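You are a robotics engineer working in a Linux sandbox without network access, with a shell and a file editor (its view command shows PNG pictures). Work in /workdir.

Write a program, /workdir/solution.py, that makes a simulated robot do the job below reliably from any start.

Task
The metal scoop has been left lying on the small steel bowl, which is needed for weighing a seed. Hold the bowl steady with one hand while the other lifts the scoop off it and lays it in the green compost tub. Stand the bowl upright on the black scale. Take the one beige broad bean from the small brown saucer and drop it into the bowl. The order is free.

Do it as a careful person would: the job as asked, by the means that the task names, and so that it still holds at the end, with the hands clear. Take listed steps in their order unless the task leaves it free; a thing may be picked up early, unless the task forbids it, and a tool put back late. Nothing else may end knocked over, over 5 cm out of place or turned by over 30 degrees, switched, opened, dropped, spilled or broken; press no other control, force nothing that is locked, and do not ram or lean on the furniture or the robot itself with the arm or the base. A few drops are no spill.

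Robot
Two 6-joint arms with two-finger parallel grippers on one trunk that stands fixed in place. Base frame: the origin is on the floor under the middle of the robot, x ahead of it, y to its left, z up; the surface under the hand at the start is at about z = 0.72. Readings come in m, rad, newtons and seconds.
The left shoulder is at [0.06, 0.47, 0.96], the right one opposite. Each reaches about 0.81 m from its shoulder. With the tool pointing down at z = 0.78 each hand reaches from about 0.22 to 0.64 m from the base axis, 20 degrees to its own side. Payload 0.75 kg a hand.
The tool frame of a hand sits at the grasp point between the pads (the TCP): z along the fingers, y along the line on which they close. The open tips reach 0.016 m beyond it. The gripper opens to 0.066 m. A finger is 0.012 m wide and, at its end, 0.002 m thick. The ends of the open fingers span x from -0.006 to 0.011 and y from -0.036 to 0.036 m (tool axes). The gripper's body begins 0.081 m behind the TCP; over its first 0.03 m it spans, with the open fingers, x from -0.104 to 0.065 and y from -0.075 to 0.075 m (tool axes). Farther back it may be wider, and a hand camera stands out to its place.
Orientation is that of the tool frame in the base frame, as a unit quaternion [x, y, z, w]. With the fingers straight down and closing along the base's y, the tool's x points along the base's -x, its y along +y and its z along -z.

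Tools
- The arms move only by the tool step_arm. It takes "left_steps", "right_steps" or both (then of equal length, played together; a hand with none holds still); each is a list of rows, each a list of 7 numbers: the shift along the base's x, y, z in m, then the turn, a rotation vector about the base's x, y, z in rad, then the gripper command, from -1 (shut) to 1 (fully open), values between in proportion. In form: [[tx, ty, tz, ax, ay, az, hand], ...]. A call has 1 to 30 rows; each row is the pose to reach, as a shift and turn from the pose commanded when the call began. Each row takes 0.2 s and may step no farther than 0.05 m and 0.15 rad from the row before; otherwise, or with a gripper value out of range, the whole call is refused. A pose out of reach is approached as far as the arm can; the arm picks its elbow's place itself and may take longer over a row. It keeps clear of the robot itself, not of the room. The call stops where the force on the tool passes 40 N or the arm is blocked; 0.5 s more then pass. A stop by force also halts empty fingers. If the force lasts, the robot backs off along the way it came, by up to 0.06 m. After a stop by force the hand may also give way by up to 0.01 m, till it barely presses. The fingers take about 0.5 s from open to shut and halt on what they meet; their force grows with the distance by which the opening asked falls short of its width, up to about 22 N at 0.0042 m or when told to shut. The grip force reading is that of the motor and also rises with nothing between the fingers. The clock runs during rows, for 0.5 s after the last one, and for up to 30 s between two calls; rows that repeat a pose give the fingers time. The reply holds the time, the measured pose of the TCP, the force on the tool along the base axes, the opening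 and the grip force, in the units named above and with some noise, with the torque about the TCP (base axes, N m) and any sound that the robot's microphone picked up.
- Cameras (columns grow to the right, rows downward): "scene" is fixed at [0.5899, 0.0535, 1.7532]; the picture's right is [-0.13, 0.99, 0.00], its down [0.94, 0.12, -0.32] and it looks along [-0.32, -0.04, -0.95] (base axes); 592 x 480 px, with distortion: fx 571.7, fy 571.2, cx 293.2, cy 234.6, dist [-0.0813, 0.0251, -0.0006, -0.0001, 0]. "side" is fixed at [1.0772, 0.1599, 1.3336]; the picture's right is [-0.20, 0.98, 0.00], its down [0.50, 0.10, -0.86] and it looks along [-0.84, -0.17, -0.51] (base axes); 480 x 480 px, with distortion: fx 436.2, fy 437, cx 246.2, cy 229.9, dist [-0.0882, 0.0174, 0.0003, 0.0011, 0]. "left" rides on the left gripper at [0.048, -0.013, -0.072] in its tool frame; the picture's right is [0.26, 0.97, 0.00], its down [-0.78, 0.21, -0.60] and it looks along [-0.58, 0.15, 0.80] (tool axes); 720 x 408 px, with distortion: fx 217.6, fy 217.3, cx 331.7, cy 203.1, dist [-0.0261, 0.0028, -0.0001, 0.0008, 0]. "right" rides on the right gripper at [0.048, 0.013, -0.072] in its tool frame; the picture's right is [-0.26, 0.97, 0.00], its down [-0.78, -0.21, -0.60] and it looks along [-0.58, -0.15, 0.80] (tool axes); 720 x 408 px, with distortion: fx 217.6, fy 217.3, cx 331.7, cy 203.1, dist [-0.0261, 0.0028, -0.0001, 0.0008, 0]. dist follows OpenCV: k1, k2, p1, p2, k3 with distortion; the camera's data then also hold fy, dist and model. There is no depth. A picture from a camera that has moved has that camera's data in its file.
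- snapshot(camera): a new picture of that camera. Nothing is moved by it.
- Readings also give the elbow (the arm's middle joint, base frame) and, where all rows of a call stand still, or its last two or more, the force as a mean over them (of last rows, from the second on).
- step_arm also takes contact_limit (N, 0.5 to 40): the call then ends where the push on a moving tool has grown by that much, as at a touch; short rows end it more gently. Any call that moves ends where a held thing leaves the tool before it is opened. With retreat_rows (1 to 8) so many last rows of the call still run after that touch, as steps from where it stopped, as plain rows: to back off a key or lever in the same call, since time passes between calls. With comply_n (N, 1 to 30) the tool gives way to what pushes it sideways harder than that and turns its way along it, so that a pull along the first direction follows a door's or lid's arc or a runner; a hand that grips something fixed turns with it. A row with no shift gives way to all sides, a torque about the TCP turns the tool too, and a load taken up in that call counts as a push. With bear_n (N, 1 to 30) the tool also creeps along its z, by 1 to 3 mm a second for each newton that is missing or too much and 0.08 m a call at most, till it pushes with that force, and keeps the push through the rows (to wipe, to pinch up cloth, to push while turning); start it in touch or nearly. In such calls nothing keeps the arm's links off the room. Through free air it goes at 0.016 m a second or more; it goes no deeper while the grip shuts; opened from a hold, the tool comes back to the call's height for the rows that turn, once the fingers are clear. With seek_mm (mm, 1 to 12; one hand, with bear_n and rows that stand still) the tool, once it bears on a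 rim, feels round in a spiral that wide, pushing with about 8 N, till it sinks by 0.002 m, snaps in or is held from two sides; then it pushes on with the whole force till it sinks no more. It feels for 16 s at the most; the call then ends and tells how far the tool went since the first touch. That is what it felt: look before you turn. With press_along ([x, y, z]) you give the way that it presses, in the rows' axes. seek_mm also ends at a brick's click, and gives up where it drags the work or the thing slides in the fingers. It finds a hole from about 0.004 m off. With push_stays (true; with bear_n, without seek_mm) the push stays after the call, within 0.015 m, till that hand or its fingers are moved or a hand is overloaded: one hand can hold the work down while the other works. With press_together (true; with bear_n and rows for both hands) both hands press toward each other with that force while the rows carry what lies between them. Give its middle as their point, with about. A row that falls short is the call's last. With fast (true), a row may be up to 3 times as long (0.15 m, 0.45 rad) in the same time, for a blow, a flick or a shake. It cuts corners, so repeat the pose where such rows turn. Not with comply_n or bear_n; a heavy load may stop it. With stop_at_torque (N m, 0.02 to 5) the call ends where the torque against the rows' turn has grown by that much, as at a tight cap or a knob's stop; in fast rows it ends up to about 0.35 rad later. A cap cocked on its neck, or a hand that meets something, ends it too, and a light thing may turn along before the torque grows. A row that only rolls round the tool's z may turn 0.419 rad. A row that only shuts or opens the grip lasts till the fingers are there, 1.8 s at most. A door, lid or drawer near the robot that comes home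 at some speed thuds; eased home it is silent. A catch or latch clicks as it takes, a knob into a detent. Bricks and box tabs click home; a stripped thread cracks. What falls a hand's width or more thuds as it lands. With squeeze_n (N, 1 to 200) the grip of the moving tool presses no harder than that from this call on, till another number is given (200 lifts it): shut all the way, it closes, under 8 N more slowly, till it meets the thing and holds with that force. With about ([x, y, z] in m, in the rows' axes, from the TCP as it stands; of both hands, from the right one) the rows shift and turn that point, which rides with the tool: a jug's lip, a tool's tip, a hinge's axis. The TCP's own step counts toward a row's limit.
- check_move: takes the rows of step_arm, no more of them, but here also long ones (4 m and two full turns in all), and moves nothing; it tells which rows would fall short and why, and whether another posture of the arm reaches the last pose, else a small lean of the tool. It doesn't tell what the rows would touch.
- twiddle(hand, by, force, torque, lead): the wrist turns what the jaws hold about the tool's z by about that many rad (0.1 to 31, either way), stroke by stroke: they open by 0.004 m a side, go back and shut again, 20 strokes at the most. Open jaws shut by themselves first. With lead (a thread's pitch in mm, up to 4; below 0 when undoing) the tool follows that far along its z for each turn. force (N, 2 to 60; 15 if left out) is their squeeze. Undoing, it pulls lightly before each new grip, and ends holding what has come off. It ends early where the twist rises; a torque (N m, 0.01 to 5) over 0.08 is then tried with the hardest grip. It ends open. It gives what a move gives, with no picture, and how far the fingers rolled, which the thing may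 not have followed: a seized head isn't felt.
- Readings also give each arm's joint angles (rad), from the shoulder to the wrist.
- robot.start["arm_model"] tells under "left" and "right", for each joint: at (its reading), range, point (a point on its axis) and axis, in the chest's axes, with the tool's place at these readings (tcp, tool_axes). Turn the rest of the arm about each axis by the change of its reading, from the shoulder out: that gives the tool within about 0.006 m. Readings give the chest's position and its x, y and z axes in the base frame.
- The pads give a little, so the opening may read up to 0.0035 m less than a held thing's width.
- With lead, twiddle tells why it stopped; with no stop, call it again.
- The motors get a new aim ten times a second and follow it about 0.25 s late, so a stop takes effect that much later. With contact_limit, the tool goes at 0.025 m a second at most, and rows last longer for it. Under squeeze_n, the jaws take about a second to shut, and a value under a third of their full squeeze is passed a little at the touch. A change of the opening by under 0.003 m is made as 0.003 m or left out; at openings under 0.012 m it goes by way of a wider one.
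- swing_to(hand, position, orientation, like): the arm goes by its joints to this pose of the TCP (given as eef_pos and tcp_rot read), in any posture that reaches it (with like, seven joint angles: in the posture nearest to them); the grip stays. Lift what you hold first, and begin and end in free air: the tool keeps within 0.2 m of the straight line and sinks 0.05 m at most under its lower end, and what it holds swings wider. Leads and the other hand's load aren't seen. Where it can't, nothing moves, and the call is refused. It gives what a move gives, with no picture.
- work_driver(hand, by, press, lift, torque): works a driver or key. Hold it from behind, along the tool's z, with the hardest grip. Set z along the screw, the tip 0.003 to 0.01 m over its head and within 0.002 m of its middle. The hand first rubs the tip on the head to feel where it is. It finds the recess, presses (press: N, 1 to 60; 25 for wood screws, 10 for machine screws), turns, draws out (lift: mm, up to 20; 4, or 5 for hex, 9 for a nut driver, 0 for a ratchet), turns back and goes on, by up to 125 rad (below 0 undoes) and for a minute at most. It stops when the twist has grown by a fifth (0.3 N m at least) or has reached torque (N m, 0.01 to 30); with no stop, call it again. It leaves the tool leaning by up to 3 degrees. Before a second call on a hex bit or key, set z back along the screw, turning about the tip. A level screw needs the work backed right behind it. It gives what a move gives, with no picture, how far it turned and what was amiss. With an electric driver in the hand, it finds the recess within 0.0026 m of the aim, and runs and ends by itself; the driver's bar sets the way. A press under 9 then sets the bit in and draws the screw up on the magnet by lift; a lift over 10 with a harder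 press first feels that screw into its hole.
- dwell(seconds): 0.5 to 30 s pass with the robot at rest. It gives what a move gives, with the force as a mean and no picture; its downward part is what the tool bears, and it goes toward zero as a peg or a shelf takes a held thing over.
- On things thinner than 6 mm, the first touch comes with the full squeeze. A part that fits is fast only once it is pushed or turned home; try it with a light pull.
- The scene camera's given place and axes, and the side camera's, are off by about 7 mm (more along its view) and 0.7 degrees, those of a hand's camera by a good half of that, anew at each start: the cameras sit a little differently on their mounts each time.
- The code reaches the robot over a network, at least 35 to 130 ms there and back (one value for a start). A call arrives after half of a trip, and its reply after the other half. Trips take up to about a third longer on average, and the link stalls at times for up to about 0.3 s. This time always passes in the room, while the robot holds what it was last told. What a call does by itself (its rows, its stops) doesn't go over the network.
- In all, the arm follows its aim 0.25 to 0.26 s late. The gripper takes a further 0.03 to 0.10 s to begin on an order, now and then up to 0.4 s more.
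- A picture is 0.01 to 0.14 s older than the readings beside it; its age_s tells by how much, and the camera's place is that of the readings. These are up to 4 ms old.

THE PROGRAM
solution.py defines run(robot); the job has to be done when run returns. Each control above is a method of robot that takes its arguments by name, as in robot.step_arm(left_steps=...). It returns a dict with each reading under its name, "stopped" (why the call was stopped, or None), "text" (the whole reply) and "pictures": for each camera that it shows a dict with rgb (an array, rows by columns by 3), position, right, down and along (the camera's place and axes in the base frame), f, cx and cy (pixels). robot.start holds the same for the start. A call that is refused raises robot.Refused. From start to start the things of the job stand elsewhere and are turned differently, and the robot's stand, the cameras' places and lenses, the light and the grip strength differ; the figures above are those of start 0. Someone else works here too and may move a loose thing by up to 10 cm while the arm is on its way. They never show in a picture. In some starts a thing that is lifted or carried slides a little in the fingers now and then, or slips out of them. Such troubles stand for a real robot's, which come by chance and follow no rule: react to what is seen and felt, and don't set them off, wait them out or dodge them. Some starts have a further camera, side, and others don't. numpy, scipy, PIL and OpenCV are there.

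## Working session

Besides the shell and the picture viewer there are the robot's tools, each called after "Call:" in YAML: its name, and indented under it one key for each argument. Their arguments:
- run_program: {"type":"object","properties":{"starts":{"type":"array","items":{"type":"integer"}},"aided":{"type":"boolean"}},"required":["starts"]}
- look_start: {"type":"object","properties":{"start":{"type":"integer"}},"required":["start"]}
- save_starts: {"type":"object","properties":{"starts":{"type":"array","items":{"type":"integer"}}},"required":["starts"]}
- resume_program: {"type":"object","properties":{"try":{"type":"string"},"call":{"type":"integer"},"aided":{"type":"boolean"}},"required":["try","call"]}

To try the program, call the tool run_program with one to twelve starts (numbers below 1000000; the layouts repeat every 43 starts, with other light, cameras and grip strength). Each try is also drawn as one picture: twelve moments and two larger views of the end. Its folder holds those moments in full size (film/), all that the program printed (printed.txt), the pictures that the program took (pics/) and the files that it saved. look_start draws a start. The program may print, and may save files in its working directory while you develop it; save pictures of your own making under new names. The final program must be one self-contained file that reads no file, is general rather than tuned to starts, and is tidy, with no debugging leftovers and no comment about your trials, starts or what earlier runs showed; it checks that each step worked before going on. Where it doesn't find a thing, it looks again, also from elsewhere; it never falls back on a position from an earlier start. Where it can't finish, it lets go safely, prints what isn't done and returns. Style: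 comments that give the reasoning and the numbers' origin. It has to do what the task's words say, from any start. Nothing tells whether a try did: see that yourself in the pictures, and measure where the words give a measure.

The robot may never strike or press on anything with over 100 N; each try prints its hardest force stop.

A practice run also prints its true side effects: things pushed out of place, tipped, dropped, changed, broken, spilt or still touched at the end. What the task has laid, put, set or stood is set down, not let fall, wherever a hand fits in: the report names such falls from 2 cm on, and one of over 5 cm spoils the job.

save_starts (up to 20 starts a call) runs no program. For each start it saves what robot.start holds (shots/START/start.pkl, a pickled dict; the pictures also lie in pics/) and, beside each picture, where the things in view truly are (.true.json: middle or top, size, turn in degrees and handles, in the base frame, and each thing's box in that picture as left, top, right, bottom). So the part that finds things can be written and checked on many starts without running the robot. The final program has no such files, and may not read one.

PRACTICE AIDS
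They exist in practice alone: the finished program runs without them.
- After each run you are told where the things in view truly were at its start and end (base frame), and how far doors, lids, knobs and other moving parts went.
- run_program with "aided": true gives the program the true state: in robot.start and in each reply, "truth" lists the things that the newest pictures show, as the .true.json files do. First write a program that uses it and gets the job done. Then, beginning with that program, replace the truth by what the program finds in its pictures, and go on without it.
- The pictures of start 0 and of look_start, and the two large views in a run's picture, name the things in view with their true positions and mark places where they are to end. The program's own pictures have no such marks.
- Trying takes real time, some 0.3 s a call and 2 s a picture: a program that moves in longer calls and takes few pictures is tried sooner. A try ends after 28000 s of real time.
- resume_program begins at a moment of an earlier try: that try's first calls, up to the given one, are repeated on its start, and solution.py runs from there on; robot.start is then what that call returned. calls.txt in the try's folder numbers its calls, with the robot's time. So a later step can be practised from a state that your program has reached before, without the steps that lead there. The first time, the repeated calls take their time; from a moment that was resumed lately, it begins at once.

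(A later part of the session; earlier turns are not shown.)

```bash
cd /workdir; cat > lst.py <<'E'
import json,pickle,glob,os
for s in range(43):
    if not os.path.exists(f'shots/{s}'): continue
    T={}
    for f in sorted(glob.glob(f'shots/{s}/pics/*.true.json')):
        for t in json.load(open(f))['things']: T[t['name']]=t
    st=pickle.load(open(f'shots/{s}/start.pkl','rb'))
    print(s, list(st['pictures']), st['left_eef_pos'],st['right_eef_pos'], st['pictures']['scene']['position'])
    for n in ['weighing dish','compost scoop','compost tub','seed scale','seed scale pan','bean saucer','broad bean seed']:
        t=T.get(n)
        if t: print('    ',n,t.get('centre',t.get('top')),t['size'],t['yaw'],t.get('tilt'),t.get('foot_top_z'),t.get('handles',''))
    print('    other:',[n for n in T if n not in ['weighing dish','compost scoop','compost tub','seed scale','seed scale pan','bean saucer','broad bean seed']])
E
python3 lst.py
```

```text
0 ['scene', 'right', 'left', 'side'] [0.3747, 0.1868, 1.0057] [0.3253, -0.1388, 1.0477] [0.5899 0.0535 1.7532]
     weighing dish [0.455, 0.0, 0.743] [0.11, 0.107, 0.046] -90.0 0 [0.72, 0.766] 
     compost scoop [0.455, -0.009, 0.778] [0.219, 0.075, 0.041] -89.0 9 [0.74, 0.816] [[0.457, -0.075, 0.773]]
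     compost tub [0.35, 0.289, 0.765] [0.24, 0.18, 0.09] -176.0 0 [0.72, 0.81] 
     seed scale [0.425, -0.25, 0.729] [0.17, 0.22, 0.018] -90.0 0 [0.72, 0.738] 
     seed scale pan [0.443, -0.25, 0.738] [0.146, 0.14] -90.0 None None 
     bean saucer [0.33, -0.1, 0.73] [0.1, 0.098, 0.021] -90.0 0 [0.72, 0.741] 
     broad bean seed [0.33, -0.1, 0.727] [0.024, 0.015, 0.007] -90.0 0 [0.724, 0.731] 
    other: ['comfrey leaves', 'seed scale tare button', 'tansy leaves', 'comfrey plant', 'wire card holder']
1 ['scene', 'right', 'left', 'side'] [0.3877, 0.2463, 0.9902] [0.3363, -0.1102, 1.0382] [0.6452 0.1226 1.7346]
     weighing dish [0.455, 0.05, 0.743] [0.11, 0.107, 0.046] -90.0 0 [0.72, 0.766] 
     compost scoop [0.455, 0.041, 0.778] [0.219, 0.075, 0.041] -89.0 9 [0.74, 0.816] [[0.457, -0.025, 0.773]]
     compost tub [0.407, 0.356, 0.765] [0.24, 0.18, 0.09] -1.0 0 [0.72, 0.81] 
     seed scale [0.425, -0.2, 0.729] [0.17, 0.22, 0.018] -90.0 0 [0.72, 0.738] 
     seed scale pan [0.443, -0.2, 0.738] [0.146, 0.14] -90.0 None None 
     bean saucer [0.33, -0.05, 0.73] [0.1, 0.098, 0.021] -90.0 0 [0.72, 0.741] 
     broad bean seed [0.33, -0.05, 0.727] [0.024, 0.015, 0.007] -90.0 0 [0.724, 0.731] 
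    other: ['comfrey leaves', 'seed scale tare button', 'comfrey plant', 'tansy leaves', 'wire card holder']
2 ['scene', 'right', 'left', 'side'] [0.2759, 0.0899, 1.0589] [0.306, -0.1788, 1.0731] [ 0.4782 -0.0902  2.1289]
     weighing dish [0.405, 0.0, 0.743] [0.11, 0.107, 0.046] -90.0 0 [0.72, 0.766] 
     compost scoop [0.405, -0.01, 0.778] [0.219, 0.075, 0.041] -89.0 9 [0.74, 0.816] [[0.407, -0.075, 0.773]]
     compost tub [0.337, 0.293, 0.765] [0.24, 0.18, 0.09] -158.0 0 [0.72, 0.81] 
     seed scale [0.375, -0.25, 0.729] [0.17, 0.22, 0.018] -90.0 0 [0.72, 0.738] 
     seed scale pan [0.393, -0.25, 0.738] [0.146, 0.14] -90.0 None None 
     bean saucer [0.28, -0.1, 0.73] [0.1, 0.098, 0.021] -90.0 0 [0.72, 0.741] 
     broad bean seed [0.28, -0.1, 0.727] [0.024, 0.015, 0.007] -90.0 0 [0.724, 0.731] 
    other: ['seed scale tare button', 'wire card holder', 'tansy leaves', 'comfrey leaves']
3 ['scene', 'right', 'left', 'side'] [0.3121, 0.1675, 1.0669] [0.3371, -0.1075, 1.0162] [0.6175 0.2151 1.7544]
     weighing dish [0.405, 0.05, 0.743] [0.11, 0.107, 0.046] -90.0 0 [0.72, 0.766] 
     compost scoop [0.405, 0.041, 0.778] [0.219, 0.075, 0.041] -89.0 9 [0.74, 0.816] [[0.407, -0.025, 0.773]]
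     compost tub [0.361, 0.384, 0.765] [0.24, 0.18, 0.09] 102.0 0 [0.72, 0.81] 
     seed scale [0.375, -0.2, 0.729] [0.17, 0.22, 0.018] -90.0 0 [0.72, 0.738] 
     seed scale pan [0.393, -0.2, 0.738] [0.146, 0.14] -90.0 None None 
     bean saucer [0.28, -0.05, 0.73] [0.1, 0.098, 0.021] -90.0 0 [0.72, 0.741] 
     broad bean seed [0.28, -0.05, 0.727] [0.024, 0.015, 0.007] -90.0 0 [0.724, 0.731] 
    other: ['seed scale tare button', 'wire card holder', 'tansy leaves', 'comfrey leaves', 'tansy plant']
4 ['scene', 'right', 'left', 'side'] [0.3357, 0.1123, 0.9887] [0.3534, -0.2242, 1.0813] [ 0.022  -0.0914  1.77  ]
     weighing dish [0.455, -0.05, 0.743] [0.11, 0.107, 0.046] -90.0 0 [0.72, 0.766] 
     compost scoop [0.455, -0.06, 0.778] [0.219, 0.075, 0.041] -89.0 9 [0.74, 0.816] [[0.457, -0.125, 0.773]]
     compost tub [0.358, 0.307, 0.765] [0.24, 0.18, 0.09] -178.0 0 [0.72, 0.81] 
     seed scale [0.425, -0.3, 0.729] [0.17, 0.22, 0.018] -90.0 0 [0.72, 0.738] 
     seed scale pan [0.443, -0.3, 0.738] [0.146, 0.14] -90.0 None None 
     bean saucer [0.33, -0.15, 0.73] [0.1, 0.098, 0.021] -90.0 0 [0.72, 0.741] 
     broad bean seed [0.33, -0.15, 0.727] [0.024, 0.015, 0.007] -90.0 0 [0.724, 0.731] 
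    other: ['seed scale tare button', 'comfrey leaves', 'wire card holder', 'tansy leaves', 'comfrey plant']
5 ['scene', 'right', 'left', 'side'] [0.2787, 0.081, 1.0671] [0.4196, -0.2286, 0.9803] [0.677  0.0446 1.7677]
     weighing dish [0.455, -0.05, 0.743] [0.11, 0.107, 0.046] -90.0 0 [0.72, 0.766] 
     compost scoop [0.455, -0.06, 0.778] [0.219, 0.075, 0.041] -89.0 9 [0.74, 0.816] [[0.457, -0.125, 0.773]]
     compost tub [0.334, 0.32, 0.765] [0.24, 0.18, 0.09] -94.0 0 [0.72, 0.81] 
     seed scale [0.425, -0.3, 0.729] [0.17, 0.22, 0.018] -90.0 0 [0.72, 0.738] 
     seed scale pan [0.443, -0.3, 0.738] [0.146, 0.14] -90.0 None None 
     bean saucer [0.33, -0.15, 0.73] [0.1, 0.098, 0.021] -90.0 0 [0.72, 0.741] 
     broad bean seed [0.33, -0.15, 0.727] [0.024, 0.015, 0.007] -90.0 0 [0.724, 0.731] 
    other: ['seed scale tare button', 'wire card holder', 'tansy leaves', 'tansy plant', 'tagetes leaves']
6 ['scene', 'right', 'left', 'side'] [0.3417, 0.0905, 0.9965] [0.3118, -0.1685, 1.0644] [ 0.5757 -0.0053  2.1372]
     weighing dish [0.455, -0.05, 0.743] [0.11, 0.107, 0.046] -90.0 0 [0.72, 0.766] 
     compost scoop [0.455, -0.06, 0.778] [0.219, 0.075, 0.041] -89.0 9 [0.74, 0.816] [[0.457, -0.125, 0.773]]
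     compost tub [0.355, 0.243, 0.765] [0.24, 0.18, 0.09] 105.0 0 [0.72, 0.81] 
     seed scale [0.425, -0.3, 0.729] [0.17, 0.22, 0.018] -90.0 0 [0.72, 0.738] 
     seed scale pan [0.443, -0.3, 0.738] [0.146, 0.14] -90.0 None None 
     bean saucer [0.33, -0.15, 0.73] [0.1, 0.098, 0.021] -90.0 0 [0.72, 0.741] 
     broad bean seed [0.33, -0.15, 0.727] [0.024, 0.015, 0.007] -90.0 0 [0.724, 0.731] 
    other: ['comfrey leaves', 'seed scale tare button', 'tansy leaves', 'comfrey plant', 'tansy plant']
7 ['scene', 'right', 'left', 'side'] [0.2613, 0.1265, 1.0775] [0.3976, -0.2076, 1.0035] [0.2468 0.0118 1.7774]
     weighing dish [0.405, 0.0, 0.743] [0.11, 0.107, 0.046] -90.0 0 [0.72, 0.766] 
     compost scoop [0.405, -0.009, 0.778] [0.219, 0.075, 0.041] -89.0 9 [0.74, 0.816] [[0.407, -0.075, 0.773]]
     compost tub [0.384, 0.264, 0.765] [0.24, 0.18, 0.09] 87.0 0 [0.72, 0.81] 
     seed scale [0.375, -0.25, 0.729] [0.17, 0.22, 0.018] -90.0 0 [0.72, 0.738] 
     seed scale pan [0.393, -0.25, 0.738] [0.146, 0.14] -90.0 None None 
     bean saucer [0.28, -0.1, 0.73] [0.1, 0.098, 0.021] -90.0 0 [0.72, 0.741] 
     broad bean seed [0.28, -0.1, 0.727] [0.024, 0.015, 0.007] -90.0 0 [0.724, 0.731] 
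    other: ['wire card holder', 'seed scale tare button', 'tansy leaves', 'tansy plant', 'tagetes leaves']
8 ['scene', 'right', 'left', 'side'] [0.397, 0.1306, 0.9714] [0.4485, -0.2431, 0.9723] [ 0.044  -0.051   2.1285]
     weighing dish [0.405, -0.05, 0.743] [0.11, 0.107, 0.046] -90.0 0 [0.72, 0.766] 
     compost scoop [0.405, -0.059, 0.778] [0.219, 0.075, 0.041] -89.0 9 [0.74, 0.816] [[0.407, -0.125, 0.773]]
     compost tub [0.338, 0.245, 0.765] [0.24, 0.18, 0.09] -27.0 0 [0.72, 0.81] 
     seed scale [0.375, -0.3, 0.729] [0.17, 0.22, 0.018] -90.0 0 [0.72, 0.738] 
     seed scale pan [0.393, -0.3, 0.738] [0.146, 0.14] -90.0 None None 
     bean saucer [0.28, -0.15, 0.73] [0.1, 0.098, 0.021] -90.0 0 [0.72, 0.741] 
     broad bean seed [0.28, -0.15, 0.727] [0.024, 0.015, 0.007] -90.0 0 [0.724, 0.731] 
    other: ['wire card holder', 'tansy leaves', 'comfrey leaves', 'seed scale tare button', 'tansy plant']
9 ['scene', 'right', 'left', 'side'] [0.3364, 0.1106, 1.0166] [0.3573, -0.2171, 1.0163] [0.5433 0.1465 2.1246]
     weighing dish [0.405, -0.05, 0.743] [0.11, 0.107, 0.046] -90.0 0 [0.72, 0.766] 
     compost scoop [0.405, -0.06, 0.778] [0.219, 0.075, 0.041] -89.0 9 [0.74, 0.816] [[0.407, -0.125, 0.773]]
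     compost tub [0.358, 0.253, 0.765] [0.24, 0.18, 0.09] -74.0 0 [0.72, 0.81] 
     seed scale [0.375, -0.3, 0.729] [0.17, 0.22, 0.018] -90.0 0 [0.72, 0.738] 
     seed scale pan [0.393, -0.3, 0.738] [0.146, 0.14] -90.0 None None 
     bean saucer [0.28, -0.15, 0.73] [0.1, 0.098, 0.021] -90.0 0 [0.72, 0.741] 
     broad bean seed [0.28, -0.15, 0.727] [0.024, 0.015, 0.007] -90.0 0 [0.724, 0.731] 
    other: ['seed scale tare button', 'wire card holder', 'comfrey leaves', 'tansy leaves']
10 ['scene', 'right', 'left', 'side'] [0.2733, 0.0953, 1.0611] [0.4099, -0.2314, 0.973] [0.5613 0.1153 1.8055]
     weighing dish [0.455, -0.05, 0.743] [0.11, 0.107, 0.046] -90.0 0 [0.72, 0.766] 
     compost scoop [0.455, -0.06, 0.778] [0.219, 0.075, 0.041] -89.0 9 [0.74, 0.816] [[0.457, -0.125, 0.773]]
     compost tub [0.336, 0.315, 0.765] [0.24, 0.18, 0.09] -96.0 0 [0.72, 0.81] 
     seed scale [0.425, -0.3, 0.729] [0.17, 0.22, 0.018] -90.0 0 [0.72, 0.738] 
     seed scale pan [0.443, -0.3, 0.738] [0.146, 0.14] -90.0 None None 
     bean saucer [0.33, -0.15, 0.73] [0.1, 0.098, 0.021] -90.0 0 [0.72, 0.741] 
     broad bean seed [0.33, -0.15, 0.727] [0.024, 0.015, 0.007] -90.0 0 [0.724, 0.731] 
    other: ['seed scale tare button', 'tansy leaves', 'wire card holder', 'tansy plant', 'tagetes leaves']
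11 ['scene', 'right', 'left', 'side'] [0.334, 0.1188, 0.9997] [0.3299, -0.1289, 1.0301] [0.9175 0.2577 1.5823]
     weighing dish [0.405, 0.0, 0.743] [0.11, 0.107, 0.046] -90.0 0 [0.72, 0.766] 
     compost scoop [0.405, -0.01, 0.778] [0.219, 0.075, 0.041] -89.0 9 [0.74, 0.816] [[0.407, -0.075, 0.773]]
     compost tub [0.327, 0.401, 0.765] [0.24, 0.18, 0.09] 101.0 0 [0.72, 0.81] 
     seed scale [0.375, -0.25, 0.729] [0.17, 0.22, 0.018] -90.0 0 [0.72, 0.738] 
     seed scale pan [0.393, -0.25, 0.738] [0.146, 0.14] -90.0 None None 
     bean saucer [0.28, -0.1, 0.73] [0.1, 0.098, 0.021] -90.0 0 [0.72, 0.741] 
     broad bean seed [0.28, -0.1, 0.727] [0.024, 0.015, 0.007] -90.0 0 [0.724, 0.731] 
    other: ['seed scale tare button', 'comfrey leaves', 'tansy leaves', 'wire card holder', 'tansy plant']
12 ['scene', 'right', 'left', 'side'] [0.2718, 0.1021, 1.06] [0.3727, -0.1891, 0.993] [-0.0549 -0.1694  2.1018]
     weighing dish [0.355, 0.0, 0.743] [0.11, 0.107, 0.046] -90.0 0 [0.72, 0.766] 
     compost scoop [0.355, -0.009, 0.778] [0.219, 0.075, 0.041] -89.0 9 [0.74, 0.816] [[0.357, -0.075, 0.773]]
     compost tub [0.313, 0.313, 0.765] [0.24, 0.18, 0.09] 85.0 0 [0.72, 0.81] 
     seed scale [0.325, -0.25, 0.729] [0.17, 0.22, 0.018] -90.0 0 [0.72, 0.738] 
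     seed scale pan [0.343, -0.25, 0.738] [0.146, 0.14] -90.0 None None 
     bean saucer [0.23, -0.1, 0.73] [0.1, 0.098, 0.021] -90.0 0 [0.72, 0.741] 
     broad bean seed [0.23, -0.1, 0.727] [0.024, 0.015, 0.007] -90.0 0 [0.724, 0.731] 
    other: ['wire card holder', 'tansy leaves', 'seed scale tare button', 'tansy plant', 'tagetes leaves']
13 ['scene', 'right', 'left', 'side'] [0.3464, 0.073, 0.9939] [0.4285, -0.239, 1.0023] [0.0754 0.0341 2.1433]
     weighing dish [0.455, -0.05, 0.743] [0.11, 0.107, 0.046] -90.0 0 [0.72, 0.766] 
     compost scoop [0.455, -0.059, 0.778] [0.219, 0.075, 0.041] -89.0 9 [0.74, 0.816] [[0.457, -0.125, 0.773]]
     compost tub [0.359, 0.289, 0.765] [0.24, 0.18, 0.09] 178.0 0 [0.72, 0.81] 
     seed scale [0.425, -0.3, 0.729] [0.17, 0.22, 0.018] -90.0 0 [0.72, 0.738] 
     seed scale pan [0.443, -0.3, 0.738] [0.146, 0.14] -90.0 None None 
     bean saucer [0.33, -0.15, 0.73] [0.1, 0.098, 0.021] -90.0 0 [0.72, 0.741] 
     broad bean seed [0.33, -0.15, 0.727] [0.024, 0.015, 0.007] -90.0 0 [0.724, 0.731] 
    other: ['seed scale tare button', 'wire card holder', 'tansy leaves', 'comfrey leaves', 'tansy plant']
14 ['scene', 'right', 'left', 'side'] [0.2827, 0.0634, 1.0685] [0.4421, -0.3029, 1.0035] [-0.1902 -0.2009  2.0535]
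     weighing dish [0.405, -0.05, 0.743] [0.11, 0.107, 0.046] -90.0 0 [0.72, 0.766] 
     compost scoop [0.405, -0.059, 0.778] [0.219, 0.075, 0.041] -89.0 9 [0.74, 0.816] [[0.407, -0.125, 0.773]]
     compost tub [0.3, 0.224, 0.765] [0.24, 0.18, 0.09] -91.0 0 [0.72, 0.81] 
     seed scale [0.375, -0.3, 0.729] [0.17, 0.22, 0.018] -90.0 0 [0.72, 0.738] 
     seed scale pan [0.393, -0.3, 0.738] [0.146, 0.14] -90.0 None None 
     bean saucer [0.28, -0.15, 0.73] [0.1, 0.098, 0.021] -90.0 0 [0.72, 0.741] 
     broad bean seed [0.28, -0.15, 0.727] [0.024, 0.015, 0.007] -90.0 0 [0.724, 0.731] 
    other: ['wire card holder', 'tansy leaves', 'seed scale tare button', 'tagetes leaves', 'tansy plant', 'price card']
15 ['scene', 'right', 'left', 'side'] [0.3729, 0.256, 1.0427] [0.337, -0.1076, 0.9854] [0.5498 0.3524 1.7805]
     weighing dish [0.455, 0.05, 0.743] [0.11, 0.107, 0.046] -90.0 0 [0.72, 0.766] 
     compost scoop [0.455, 0.041, 0.778] [0.219, 0.075, 0.041] -89.0 9 [0.74, 0.816] [[0.457, -0.025, 0.773]]
     compost tub [0.372, 0.404, 0.765] [0.24, 0.18, 0.09] -151.0 0 [0.72, 0.81] 
     seed scale [0.425, -0.2, 0.729] [0.17, 0.22, 0.018] -90.0 0 [0.72, 0.738] 
     seed scale pan [0.443, -0.2, 0.738] [0.146, 0.14] -90.0 None None 
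     bean saucer [0.33, -0.05, 0.73] [0.1, 0.098, 0.021] -90.0 0 [0.72, 0.741] 
     broad bean seed [0.33, -0.05, 0.727] [0.024, 0.015, 0.007] -90.0 0 [0.724, 0.731] 
    other: ['seed scale tare button', 'comfrey leaves', 'tansy leaves', 'wire card holder']
16 ['scene', 'right', 'left', 'side'] [0.2784, 0.0825, 1.064] [0.3214, -0.1502, 1.035] [ 0.5019 -0.1466  1.7544]
     weighing dish [0.455, 0.0, 0.743] [0.11, 0.107, 0.046] -90.0 0 [0.72, 0.766] 
     compost scoop [0.455, -0.01, 0.778] [0.219, 0.075, 0.041] -89.0 9 [0.74, 0.816] [[0.457, -0.075, 0.773]]
     compost tub [0.371, 0.253, 0.765] [0.24, 0.18, 0.09] -86.0 0 [0.72, 0.81] 
     seed scale [0.425, -0.25, 0.729] [0.17, 0.22, 0.018] -90.0 0 [0.72, 0.738] 
     seed scale pan [0.443, -0.25, 0.738] [0.146, 0.14] -90.0 None None 
     bean saucer [0.33, -0.1, 0.73] [0.1, 0.098, 0.021] -90.0 0 [0.72, 0.741] 
     broad bean seed [0.33, -0.1, 0.727] [0.024, 0.015, 0.007] -90.0 0 [0.724, 0.731] 
    other: ['seed scale tare button', 'wire card holder', 'tansy leaves']
17 ['scene', 'right', 'left', 'side'] [0.3641, 0.2071, 1.0248] [0.2797, -0.0748, 1.0379] [0.6272 0.0936 1.7733]
     weighing dish [0.455, 0.05, 0.743] [0.11, 0.107, 0.046] -90.0 0 [0.72, 0.766] 
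     compost scoop [0.455, 0.041, 0.778] [0.219, 0.075, 0.041] -89.0 9 [0.74, 0.816] [[0.457, -0.025, 0.773]]
     compost tub [0.347, 0.379, 0.765] [0.24, 0.18, 0.09] -101.0 0 [0.72, 0.81] 
     seed scale [0.425, -0.2, 0.729] [0.17, 0.22, 0.018] -90.0 0 [0.72, 0.738] 
     seed scale pan [0.443, -0.2, 0.738] [0.146, 0.14] -90.0 None None 
     bean saucer [0.33, -0.05, 0.73] [0.1, 0.098, 0.021] -90.0 0 [0.72, 0.741] 
     broad bean seed [0.33, -0.05, 0.727] [0.024, 0.015, 0.007] -90.0 0 [0.724, 0.731] 
    other: ['seed scale tare button', 'comfrey leaves', 'tansy leaves', 'comfrey plant', 'tansy plant']
18 ['scene', 'right', 'left', 'side'] [0.316, 0.1601, 1.0626] [0.2787, -0.0818, 1.064] [0.6436 0.1987 2.0611]
     weighing dish [0.405, 0.05, 0.743] [0.11, 0.107, 0.046] -90.0 0 [0.72, 0.766] 
     compost scoop [0.405, 0.04, 0.778] [0.219, 0.075, 0.041] -89.0 9 [0.74, 0.816] [[0.407, -0.025, 0.773]]
     compost tub [0.327, 0.302, 0.765] [0.24, 0.18, 0.09] 2.0 0 [0.72, 0.81] 
     seed scale [0.375, -0.2, 0.729] [0.17, 0.22, 0.018] -90.0 0 [0.72, 0.738] 
     seed scale pan [0.393, -0.2, 0.738] [0.146, 0.14] -90.0 None None 
     bean saucer [0.28, -0.05, 0.73] [0.1, 0.098, 0.021] -90.0 0 [0.72, 0.741] 
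     broad bean seed [0.28, -0.05, 0.727] [0.024, 0.015, 0.007] -90.0 0 [0.724, 0.731] 
    other: ['seed scale tare button', 'comfrey leaves', 'tansy leaves', 'wire card holder']
19 ['scene', 'right', 'left', 'side'] [0.3144, 0.1626, 1.033] [0.3305, -0.1273, 0.9871] [0.5988 0.3803 1.7541]
     weighing dish [0.455, 0.05, 0.743] [0.11, 0.107, 0.046] -90.0 0 [0.72, 0.766] 
     compost scoop [0.455, 0.041, 0.778] [0.219, 0.075, 0.041] -89.0 9 [0.74, 0.816] [[0.457, -0.025, 0.773]]
     compost tub [0.383, 0.385, 0.765] [0.24, 0.18, 0.09] -56.0 0 [0.72, 0.81] 
     seed scale [0.425, -0.2, 0.729] [0.17, 0.22, 0.018] -90.0 0 [0.72, 0.738] 
     seed scale pan [0.443, -0.2, 0.738] [0.146, 0.14] -90.0 None None 
     bean saucer [0.33, -0.05, 0.73] [0.1, 0.098, 0.021] -90.0 0 [0.72, 0.741] 
     broad bean seed [0.33, -0.05, 0.727] [0.024, 0.015, 0.007] -90.0 0 [0.724, 0.731] 
    other: ['seed scale tare button', 'wire card holder', 'tansy leaves', 'comfrey leaves', 'tansy plant']
20 ['scene', 'right', 'left', 'side'] [0.1876, 0.4699, 0.9118] [0.1886, -0.4703, 0.914] [ 0.0455 -0.2829  1.7645]
     weighing dish [0.355, -0.001, 0.743] [0.11, 0.107, 0.046] -90.0 0 [0.72, 0.766] 
     compost scoop [0.355, -0.01, 0.778] [0.219, 0.075, 0.041] -89.0 9 [0.74, 0.816] [[0.357, -0.075, 0.773]]
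     compost tub [0.262, 0.31, 0.77] [0.24, 0.18, 0.09] -8.0 3 [0.719, 0.821] 
     seed scale [0.325, -0.25, 0.729] [0.17, 0.22, 0.018] -90.0 0 [0.72, 0.738] 
     seed scale pan [0.343, -0.25, 0.738] [0.146, 0.14] -90.0 None None 
     bean saucer [0.23, -0.1, 0.73] [0.1, 0.098, 0.021] -90.0 0 [0.72, 0.741] 
     broad bean seed [0.23, -0.1, 0.727] [0.024, 0.015, 0.007] -90.0 0 [0.724, 0.731] 
    other: ['seed scale tare button', 'comfrey leaves', 'withered leaf', 'comfrey plant', 'tagetes leaves']
21 ['scene', 'right', 'left', 'side'] [0.353, 0.2242, 1.0695] [0.273, -0.0982, 1.0582] [ 0.6186 -0.0573  1.7626]
     weighing dish [0.455, 0.05, 0.743] [0.11, 0.107, 0.046] -90.0 0 [0.72, 0.766] 
     compost scoop [0.455, 0.041, 0.778] [0.219, 0.075, 0.041] -89.0 9 [0.74, 0.816] [[0.457, -0.025, 0.773]]
     compost tub [0.387, 0.385, 0.765] [0.24, 0.18, 0.09] 133.0 0 [0.72, 0.81] 
     seed scale [0.425, -0.2, 0.729] [0.17, 0.22, 0.018] -90.0 0 [0.72, 0.738] 
     seed scale pan [0.443, -0.2, 0.738] [0.146, 0.14] -90.0 None None 
     bean saucer [0.33, -0.05, 0.73] [0.1, 0.098, 0.021] -90.0 0 [0.72, 0.741] 
     broad bean seed [0.33, -0.05, 0.727] [0.024, 0.015, 0.007] -90.0 0 [0.724, 0.731] 
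    other: ['seed scale tare button', 'comfrey leaves', 'tansy leaves']
22 ['scene', 'right', 'left', 'side'] [0.2816, 0.0686, 1.0537] [0.4607, -0.2961, 0.9943] [0.8482 0.5145 1.4944]
     weighing dish [0.405, -0.05, 0.743] [0.11, 0.107, 0.046] -90.0 0 [0.72, 0.766] 
     compost scoop [0.405, -0.06, 0.778] [0.219, 0.075, 0.041] -89.0 9 [0.74, 0.816] [[0.407, -0.125, 0.773]]
     compost tub [0.335, 0.334, 0.765] [0.24, 0.18, 0.09] -111.0 0 [0.72, 0.81] 
     seed scale [0.375, -0.3, 0.729] [0.17, 0.22, 0.018] -90.0 0 [0.72, 0.738] 
     seed scale pan [0.393, -0.3, 0.738] [0.146, 0.14] -90.0 None None 
     bean saucer [0.28, -0.15, 0.73] [0.1, 0.098, 0.021] -90.0 0 [0.72, 0.741] 
     broad bean seed [0.28, -0.15, 0.727] [0.024, 0.015, 0.007] -90.0 0 [0.724, 0.731] 
    other: ['wire card holder', 'tansy leaves', 'tagetes leaves', 'seed scale tare button', 'tansy plant', 'price card']
23 ['scene', 'right', 'left', 'side'] [0.3337, 0.1199, 1.0094] [0.3682, -0.1982, 1.0308] [0.7136 0.2468 2.0735]
     weighing dish [0.455, -0.05, 0.743] [0.11, 0.107, 0.046] -90.0 0 [0.72, 0.766] 
     compost scoop [0.455, -0.059, 0.778] [0.219, 0.075, 0.041] -89.0 9 [0.74, 0.816] [[0.457, -0.125, 0.773]]
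     compost tub [0.395, 0.245, 0.765] [0.24, 0.18, 0.09] 76.0 0 [0.72, 0.81] 
     seed scale [0.425, -0.3, 0.729] [0.17, 0.22, 0.018] -90.0 0 [0.72, 0.738] 
     seed scale pan [0.443, -0.3, 0.738] [0.146, 0.14] -90.0 None None 
     bean saucer [0.33, -0.15, 0.73] [0.1, 0.098, 0.021] -90.0 0 [0.72, 0.741] 
     broad bean seed [0.33, -0.15, 0.727] [0.024, 0.015, 0.007] -90.0 0 [0.724, 0.731] 
    other: ['seed scale tare button', 'tansy leaves', 'wire card holder', 'comfrey leaves']
24 ['scene', 'right', 'left', 'side'] [0.3281, 0.1328, 1.005] [0.3207, -0.1509, 1.057] [0.5913 0.1461 1.7945]
     weighing dish [0.455, 0.0, 0.743] [0.11, 0.107, 0.046] -90.0 0 [0.72, 0.766] 
     compost scoop [0.455, -0.009, 0.778] [0.219, 0.075, 0.041] -89.0 9 [0.74, 0.816] [[0.457, -0.075, 0.773]]
     compost tub [0.4, 0.359, 0.765] [0.24, 0.18, 0.09] 101.0 0 [0.72, 0.81] 
     seed scale [0.425, -0.25, 0.729] [0.17, 0.22, 0.018] -90.0 0 [0.72, 0.738] 
     seed scale pan [0.443, -0.25, 0.738] [0.146, 0.14] -90.0 None None 
     bean saucer [0.33, -0.1, 0.73] [0.1, 0.098, 0.021] -90.0 0 [0.72, 0.741] 
     broad bean seed [0.33, -0.1, 0.727] [0.024, 0.015, 0.007] -90.0 0 [0.724, 0.731] 
    other: ['seed scale tare button', 'comfrey leaves', 'tansy leaves', 'wire card holder', 'comfrey plant']
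25 ['scene', 'right', 'left', 'side'] [0.3434, 0.0854, 0.9833] [0.3847, -0.2696, 0.9829] [0.5496 0.0458 1.8217]
     weighing dish [0.455, -0.05, 0.743] [0.11, 0.107, 0.046] -90.0 0 [0.72, 0.766] 
     compost scoop [0.455, -0.06, 0.778] [0.219, 0.075, 0.041] -89.0 9 [0.74, 0.816] [[0.457, -0.125, 0.773]]
     compost tub [0.347, 0.321, 0.765] [0.24, 0.18, 0.09] 114.0 0 [0.72, 0.81] 
     seed scale [0.425, -0.3, 0.729] [0.17, 0.22, 0.018] -90.0 0 [0.72, 0.738] 
     seed scale pan [0.443, -0.3, 0.738] [0.146, 0.14] -90.0 None None 
     bean saucer [0.33, -0.15, 0.73] [0.1, 0.098, 0.021] -90.0 0 [0.72, 0.741] 
     broad bean seed [0.33, -0.15, 0.727] [0.024, 0.015, 0.007] -90.0 0 [0.724, 0.731] 
    other: ['seed scale tare button', 'wire card holder', 'tansy leaves', 'comfrey leaves', 'tagetes leaves']
26 ['scene', 'right', 'left', 'side'] [0.38, 0.1745, 0.9798] [0.3352, -0.1159, 1.0498] [ 6.5320e-01 -1.3000e-03  1.7296e+00]
     weighing dish [0.455, 0.05, 0.743] [0.11, 0.107, 0.046] -90.0 0 [0.72, 0.766] 
     compost scoop [0.455, 0.041, 0.778] [0.219, 0.075, 0.041] -89.0 9 [0.74, 0.816] [[0.457, -0.025, 0.773]]
     compost tub [0.336, 0.32, 0.765] [0.24, 0.18, 0.09] -86.0 0 [0.72, 0.81] 
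     seed scale [0.425, -0.2, 0.729] [0.17, 0.22, 0.018] -90.0 0 [0.72, 0.738] 
     seed scale pan [0.443, -0.2, 0.738] [0.146, 0.14] -90.0 None None 
     bean saucer [0.33, -0.05, 0.73] [0.1, 0.098, 0.021] -90.0 0 [0.72, 0.741] 
     broad bean seed [0.33, -0.05, 0.727] [0.024, 0.015, 0.007] -90.0 0 [0.724, 0.731] 
    other: ['seed scale tare button', 'comfrey leaves', 'tansy leaves', 'tansy plant', 'comfrey plant', 'wire card holder']
27 ['scene', 'right', 'left', 'side'] [0.3226, 0.1462, 1.0351] [0.3873, -0.157, 0.9747] [-0.0918  0.1507  1.7467]
     weighing dish [0.355, 0.0, 0.743] [0.11, 0.107, 0.046] -90.0 0 [0.72, 0.766] 
     compost scoop [0.355, -0.01, 0.778] [0.219, 0.075, 0.041] -89.0 9 [0.74, 0.816] [[0.357, -0.075, 0.773]]
     compost tub [0.304, 0.325, 0.765] [0.24, 0.18, 0.09] -90.0 0 [0.72, 0.81] 
     seed scale [0.325, -0.25, 0.729] [0.17, 0.22, 0.018] -90.0 0 [0.72, 0.738] 
     seed scale pan [0.343, -0.25, 0.738] [0.146, 0.14] -90.0 None None 
     bean saucer [0.23, -0.1, 0.73] [0.1, 0.098, 0.021] -90.0 0 [0.72, 0.741] 
     broad bean seed [0.23, -0.1, 0.727] [0.024, 0.015, 0.007] -90.0 0 [0.724, 0.731] 
    other: ['tansy leaves', 'wire card holder', 'seed scale tare button', 'tansy plant', 'comfrey leaves']
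28 ['scene', 'right', 'left', 'side'] [0.3343, 0.1162, 0.9941] [0.397, -0.2849, 0.9954] [-0.33   -0.4494  1.3635]
     weighing dish [0.405, -0.05, 0.743] [0.11, 0.107, 0.046] -90.0 0 [0.72, 0.766] 
     compost scoop [0.405, -0.059, 0.778] [0.219, 0.075, 0.041] -89.0 9 [0.74, 0.816] [[0.407, -0.125, 0.773]]
     compost tub [0.361, 0.288, 0.765] [0.24, 0.18, 0.09] -72.0 0 [0.72, 0.81] 
     seed scale [0.375, -0.3, 0.729] [0.17, 0.22, 0.018] -90.0 0 [0.72, 0.738] 
     seed scale pan [0.393, -0.3, 0.738] [0.146, 0.14] -90.0 None None 
     bean saucer [0.28, -0.15, 0.73] [0.1, 0.098, 0.021] -90.0 0 [0.72, 0.741] 
     broad bean seed [0.28, -0.15, 0.727] [0.024, 0.015, 0.007] -90.0 0 [0.724, 0.731] 
    other: ['wire card holder', 'seed scale tare button', 'tansy leaves', 'comfrey leaves', 'tagetes leaves']
29 ['scene', 'right', 'left', 'side'] [0.3752, 0.1848, 0.9894] [0.3234, -0.1427, 1.0091] [0.0218 0.2113 1.8087]
     weighing dish [0.405, 0.0, 0.743] [0.11, 0.107, 0.046] -90.0 0 [0.72, 0.766] 
     compost scoop [0.405, -0.01, 0.778] [0.219, 0.075, 0.041] -89.0 9 [0.74, 0.816] [[0.407, -0.075, 0.773]]
     compost tub [0.29, 0.363, 0.765] [0.24, 0.18, 0.09] -82.0 0 [0.72, 0.81] 
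     seed scale [0.375, -0.25, 0.729] [0.17, 0.22, 0.018] -90.0 0 [0.72, 0.738] 
     seed scale pan [0.393, -0.25, 0.738] [0.146, 0.14] -90.0 None None 
     bean saucer [0.28, -0.1, 0.73] [0.1, 0.098, 0.021] -90.0 0 [0.72, 0.741] 
     broad bean seed [0.28, -0.1, 0.727] [0.024, 0.015, 0.007] -90.0 0 [0.724, 0.731] 
    other: ['comfrey leaves', 'seed scale tare button', 'tansy leaves', 'comfrey plant', 'wire card holder']
30 ['scene', 'right', 'left', 'side'] [0.3742, 0.1869, 1.0185] [0.395, -0.4711, 1.0141] [ 0.2316 -0.3801  2.1482]
     weighing dish [0.405, 0.0, 0.743] [0.11, 0.107, 0.046] -90.0 0 [0.72, 0.766] 
     compost scoop [0.405, -0.009, 0.778] [0.219, 0.075, 0.041] -89.0 9 [0.74, 0.816] [[0.407, -0.075, 0.773]]
     compost tub [0.326, 0.339, 0.765] [0.24, 0.18, 0.09] 141.0 0 [0.72, 0.81] 
     seed scale [0.375, -0.25, 0.729] [0.17, 0.22, 0.018] -90.0 0 [0.72, 0.738] 
     seed scale pan [0.393, -0.25, 0.738] [0.146, 0.14] -90.0 None None 
     broad bean seed [0.28, -0.1, 0.727] [0.024, 0.015, 0.007] -90.0 0 [0.724, 0.731] 
    other: ['comfrey leaves', 'wire card holder', 'tagetes leaves', 'seed scale tare button', 'tansy leaves']
31 ['scene', 'right', 'left', 'side'] [0.2738, 0.0972, 1.0559] [0.452, -0.3312, 0.9945] [ 0.6163 -0.0291  1.753 ]
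     weighing dish [0.455, -0.05, 0.743] [0.11, 0.107, 0.046] -90.0 0 [0.72, 0.766] 
     compost scoop [0.455, -0.06, 0.778] [0.219, 0.075, 0.041] -89.0 9 [0.74, 0.816] [[0.457, -0.125, 0.773]]
     compost tub [0.374, 0.254, 0.765] [0.24, 0.18, 0.09] -13.0 0 [0.72, 0.81] 
     seed scale [0.425, -0.3, 0.729] [0.17, 0.22, 0.018] -90.0 0 [0.72, 0.738] 
     seed scale pan [0.443, -0.3, 0.738] [0.146, 0.14] -90.0 None None 
     bean saucer [0.33, -0.15, 0.73] [0.1, 0.098, 0.021] -90.0 0 [0.72, 0.741] 
     broad bean seed [0.33, -0.15, 0.727] [0.024, 0.015, 0.007] -90.0 0 [0.724, 0.731] 
    other: ['wire card holder', 'seed scale tare button', 'tagetes leaves', 'tansy leaves', 'tansy plant', 'tagetes plant']
```

```bash
cd /workdir; mkdir -p v; cat > mont.py <<'E'
import sys,cv2,numpy as np
def mont(ims,cols,out,labels=None):
    h=max(i.shape[0] for i in ims);w=max(i.shape[1] for i in ims)
    rows=(len(ims)+cols-1)//cols
    M=np.zeros((rows*h,cols*w,3),np.uint8)
    for k,i in enumerate(ims):
        i=i.copy()
        if labels: cv2.putText(i,str(labels[k]),(4,16),0,0.55,(0,255,255),1)
        M[k//cols*h:k//cols*h+i.shape[0],k%cols*w:k%cols*w+i.shape[1]]=i
    cv2.imwrite(out,M)
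E
python3 -c "
from mont import *
mont([cv2.imread(f'shots/{s}/pics/000_scene.png') for s in range(12)],3,'v/a.png',list(range(12)))
"
```

```text
(no output)
```

View /workdir/v/a.png

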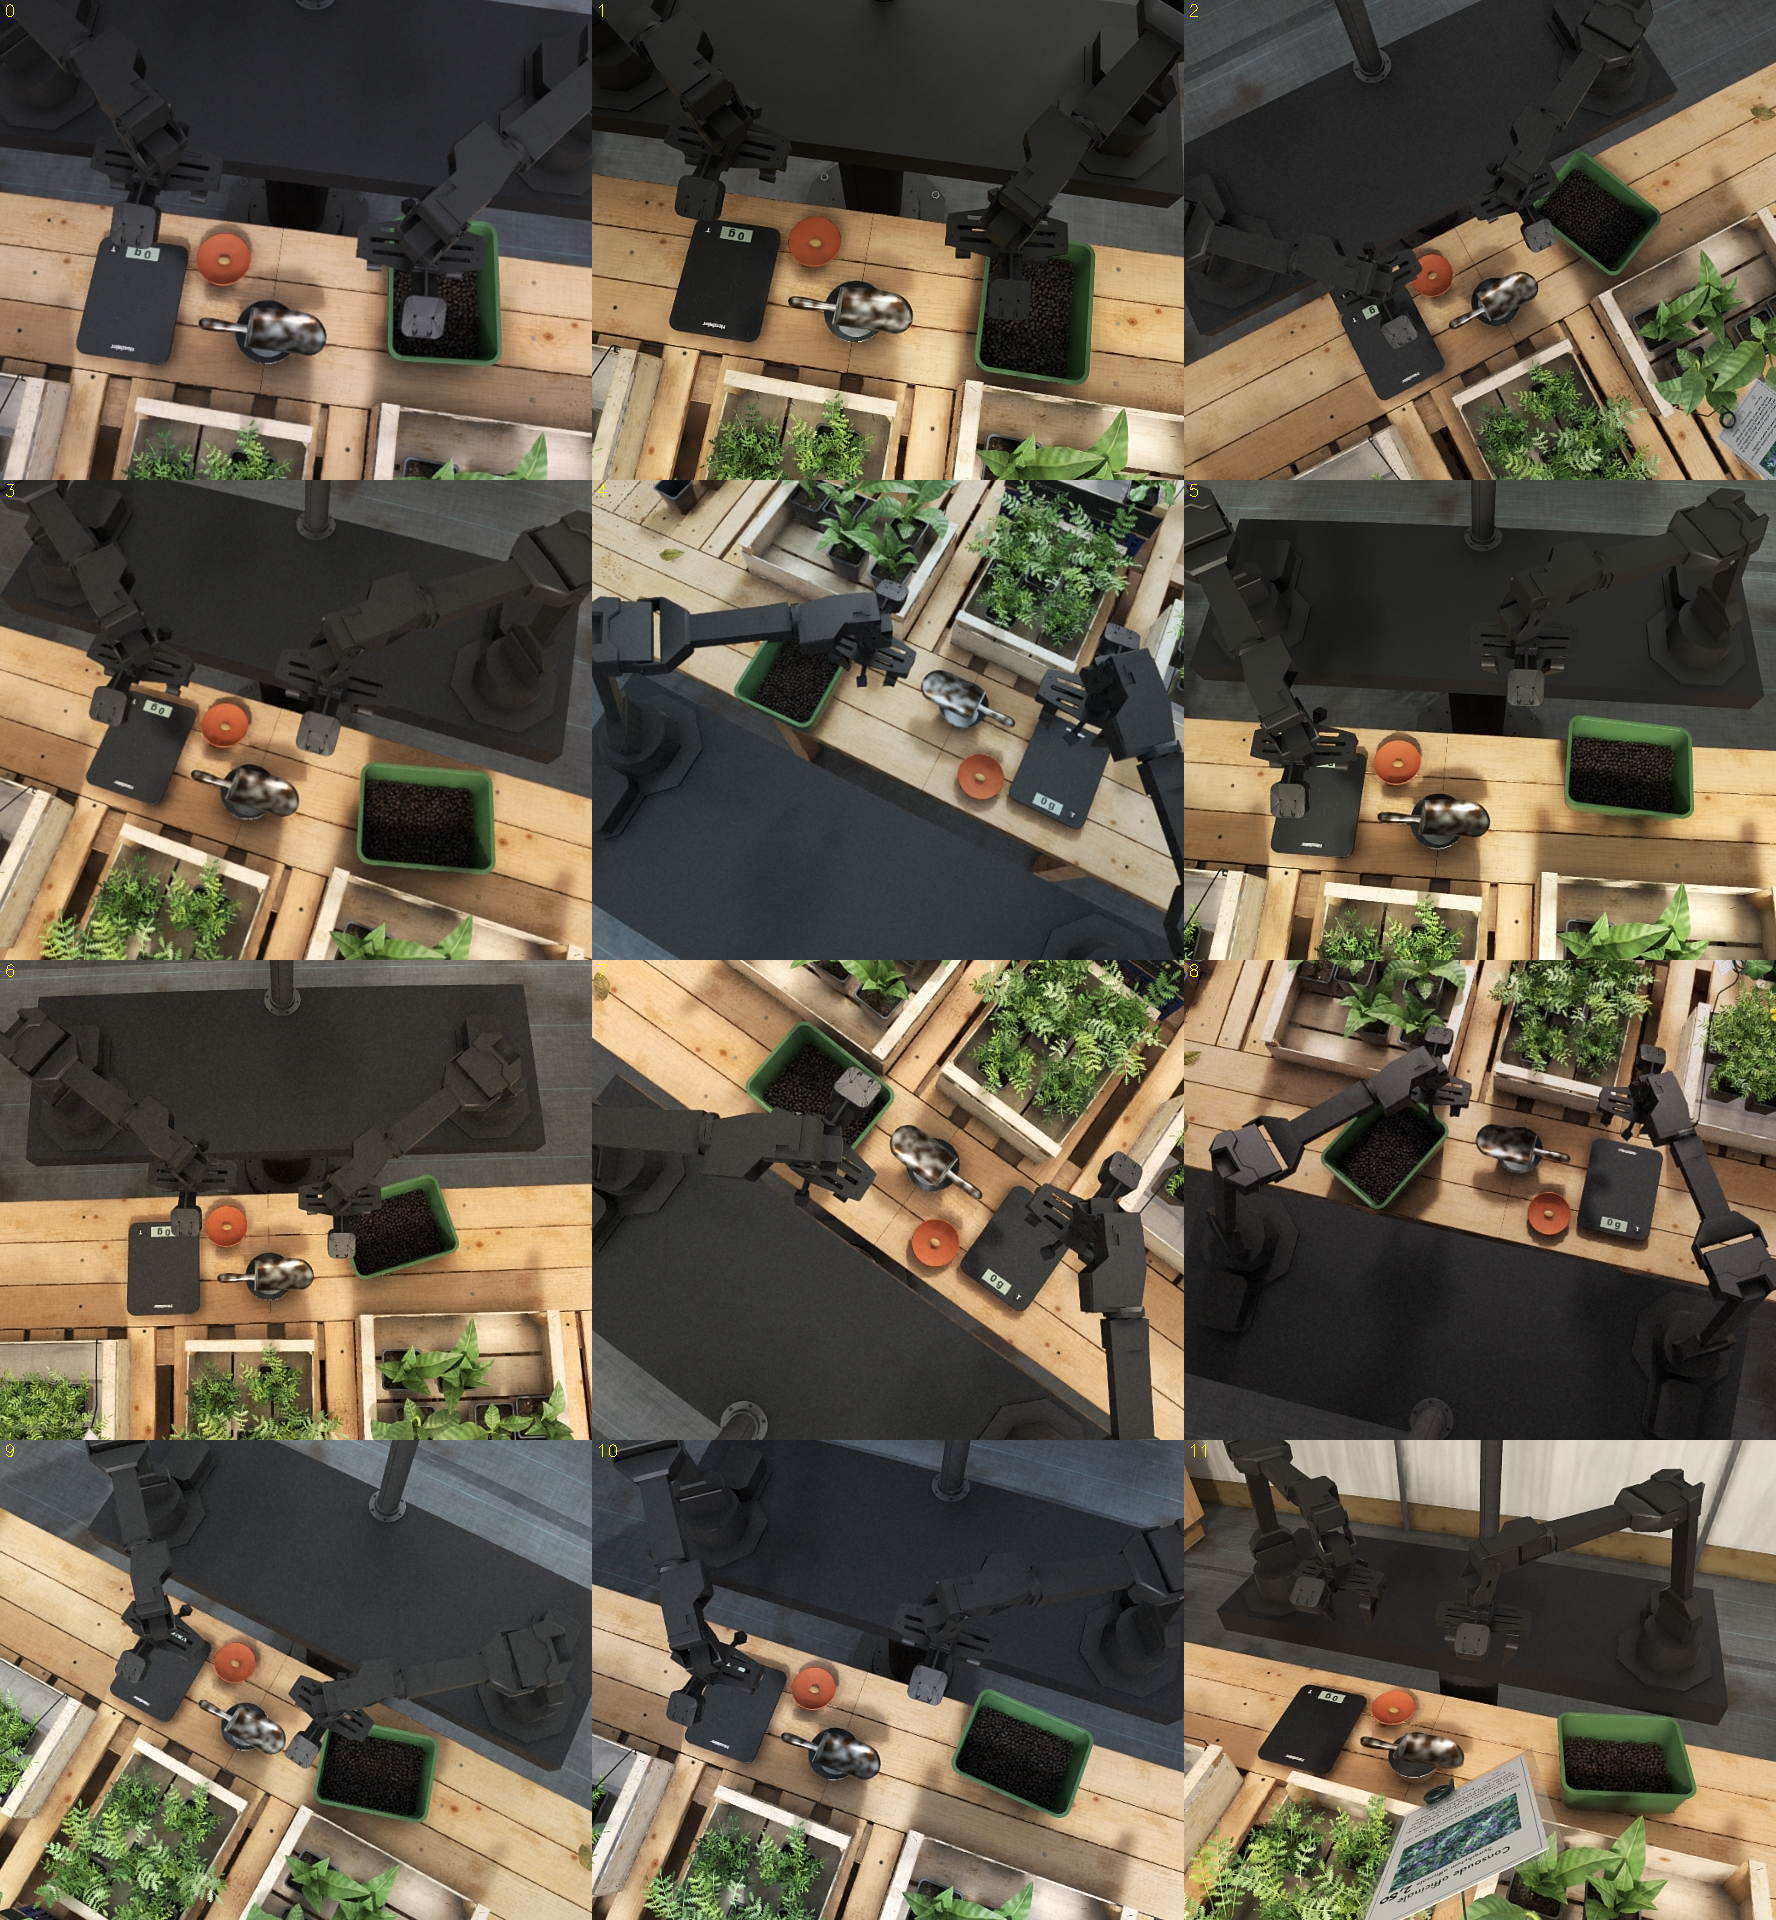

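```bash
cd /workdir; python3 -c "
from mont import *
mont([cv2.resize(cv2.imread(f'shots/{s}/pics/000_scene.png'),None,fx=.65,fy=.65,interpolation=cv2.INTER_AREA) for s in range(12,32)],5,'v/a.png',list(range(12,32)))
import json
ims=[];lab=[]
for s in range(32):
  for c in ['side','right','left','scene']:
    T={t['name']:t for t in json.load(open(f'shots/{s}/pics/000_{c}.true.json'))['things']}
    if 'compost scoop' in T and 'box' in T['compost scoop']:
        b=T['compost scoop']['box']; 
        ims.append((b[2]-b[0],s,c,b))
ims.sort(reverse=True)
print(ims[:12])
out=[]
sel=[i for i in ims if i[2]=='side'][:8]+[i for i in ims if i[2]=='right'][:4]+[i for i in ims if i[2]=='left'][:4]
for w,s,c,b in sel:
    im=cv2.imread(f'shots/{s}/pics/000_{c}.png')
    cx,cy=(b[0]+b[2])/2,(b[1]+b[3])/2
    k=400/(max(w,b[3]-b[1])*1.25)
    out.append(cv2.warpAffine(im,np.array([[k,0,200-k*cx],[0,k,150-k*cy]]),(400,300),flags=cv2.INTER_CUBIC)); lab.append(f'{s} {c}')
mont(out,4,'v/b.png',lab)
"
```

```text
[(275, 28, 'right', [448, -26, 723, 77]), (253, 14, 'right', [470, -26, 723, 24]), (249, 31, 'right', [474, -25, 723, 77]), (243, 25, 'right', [444, 58, 687, 152]), (240, 12, 'right', [393, -27, 633, 74]), (240, 8, 'left', [14, -5, 254, 121]), (235, 8, 'right', [377, -27, 612, 62]), (234, 27, 'right', [362, -27, 596, 82]), (216, 5, 'right', [396, 42, 612, 139]), (207, 7, 'right', [403, 2, 610, 105]), (207, 1, 'left', [31, 56, 238, 148]), (199, 13, 'right', [390, 16, 589, 116])]
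```

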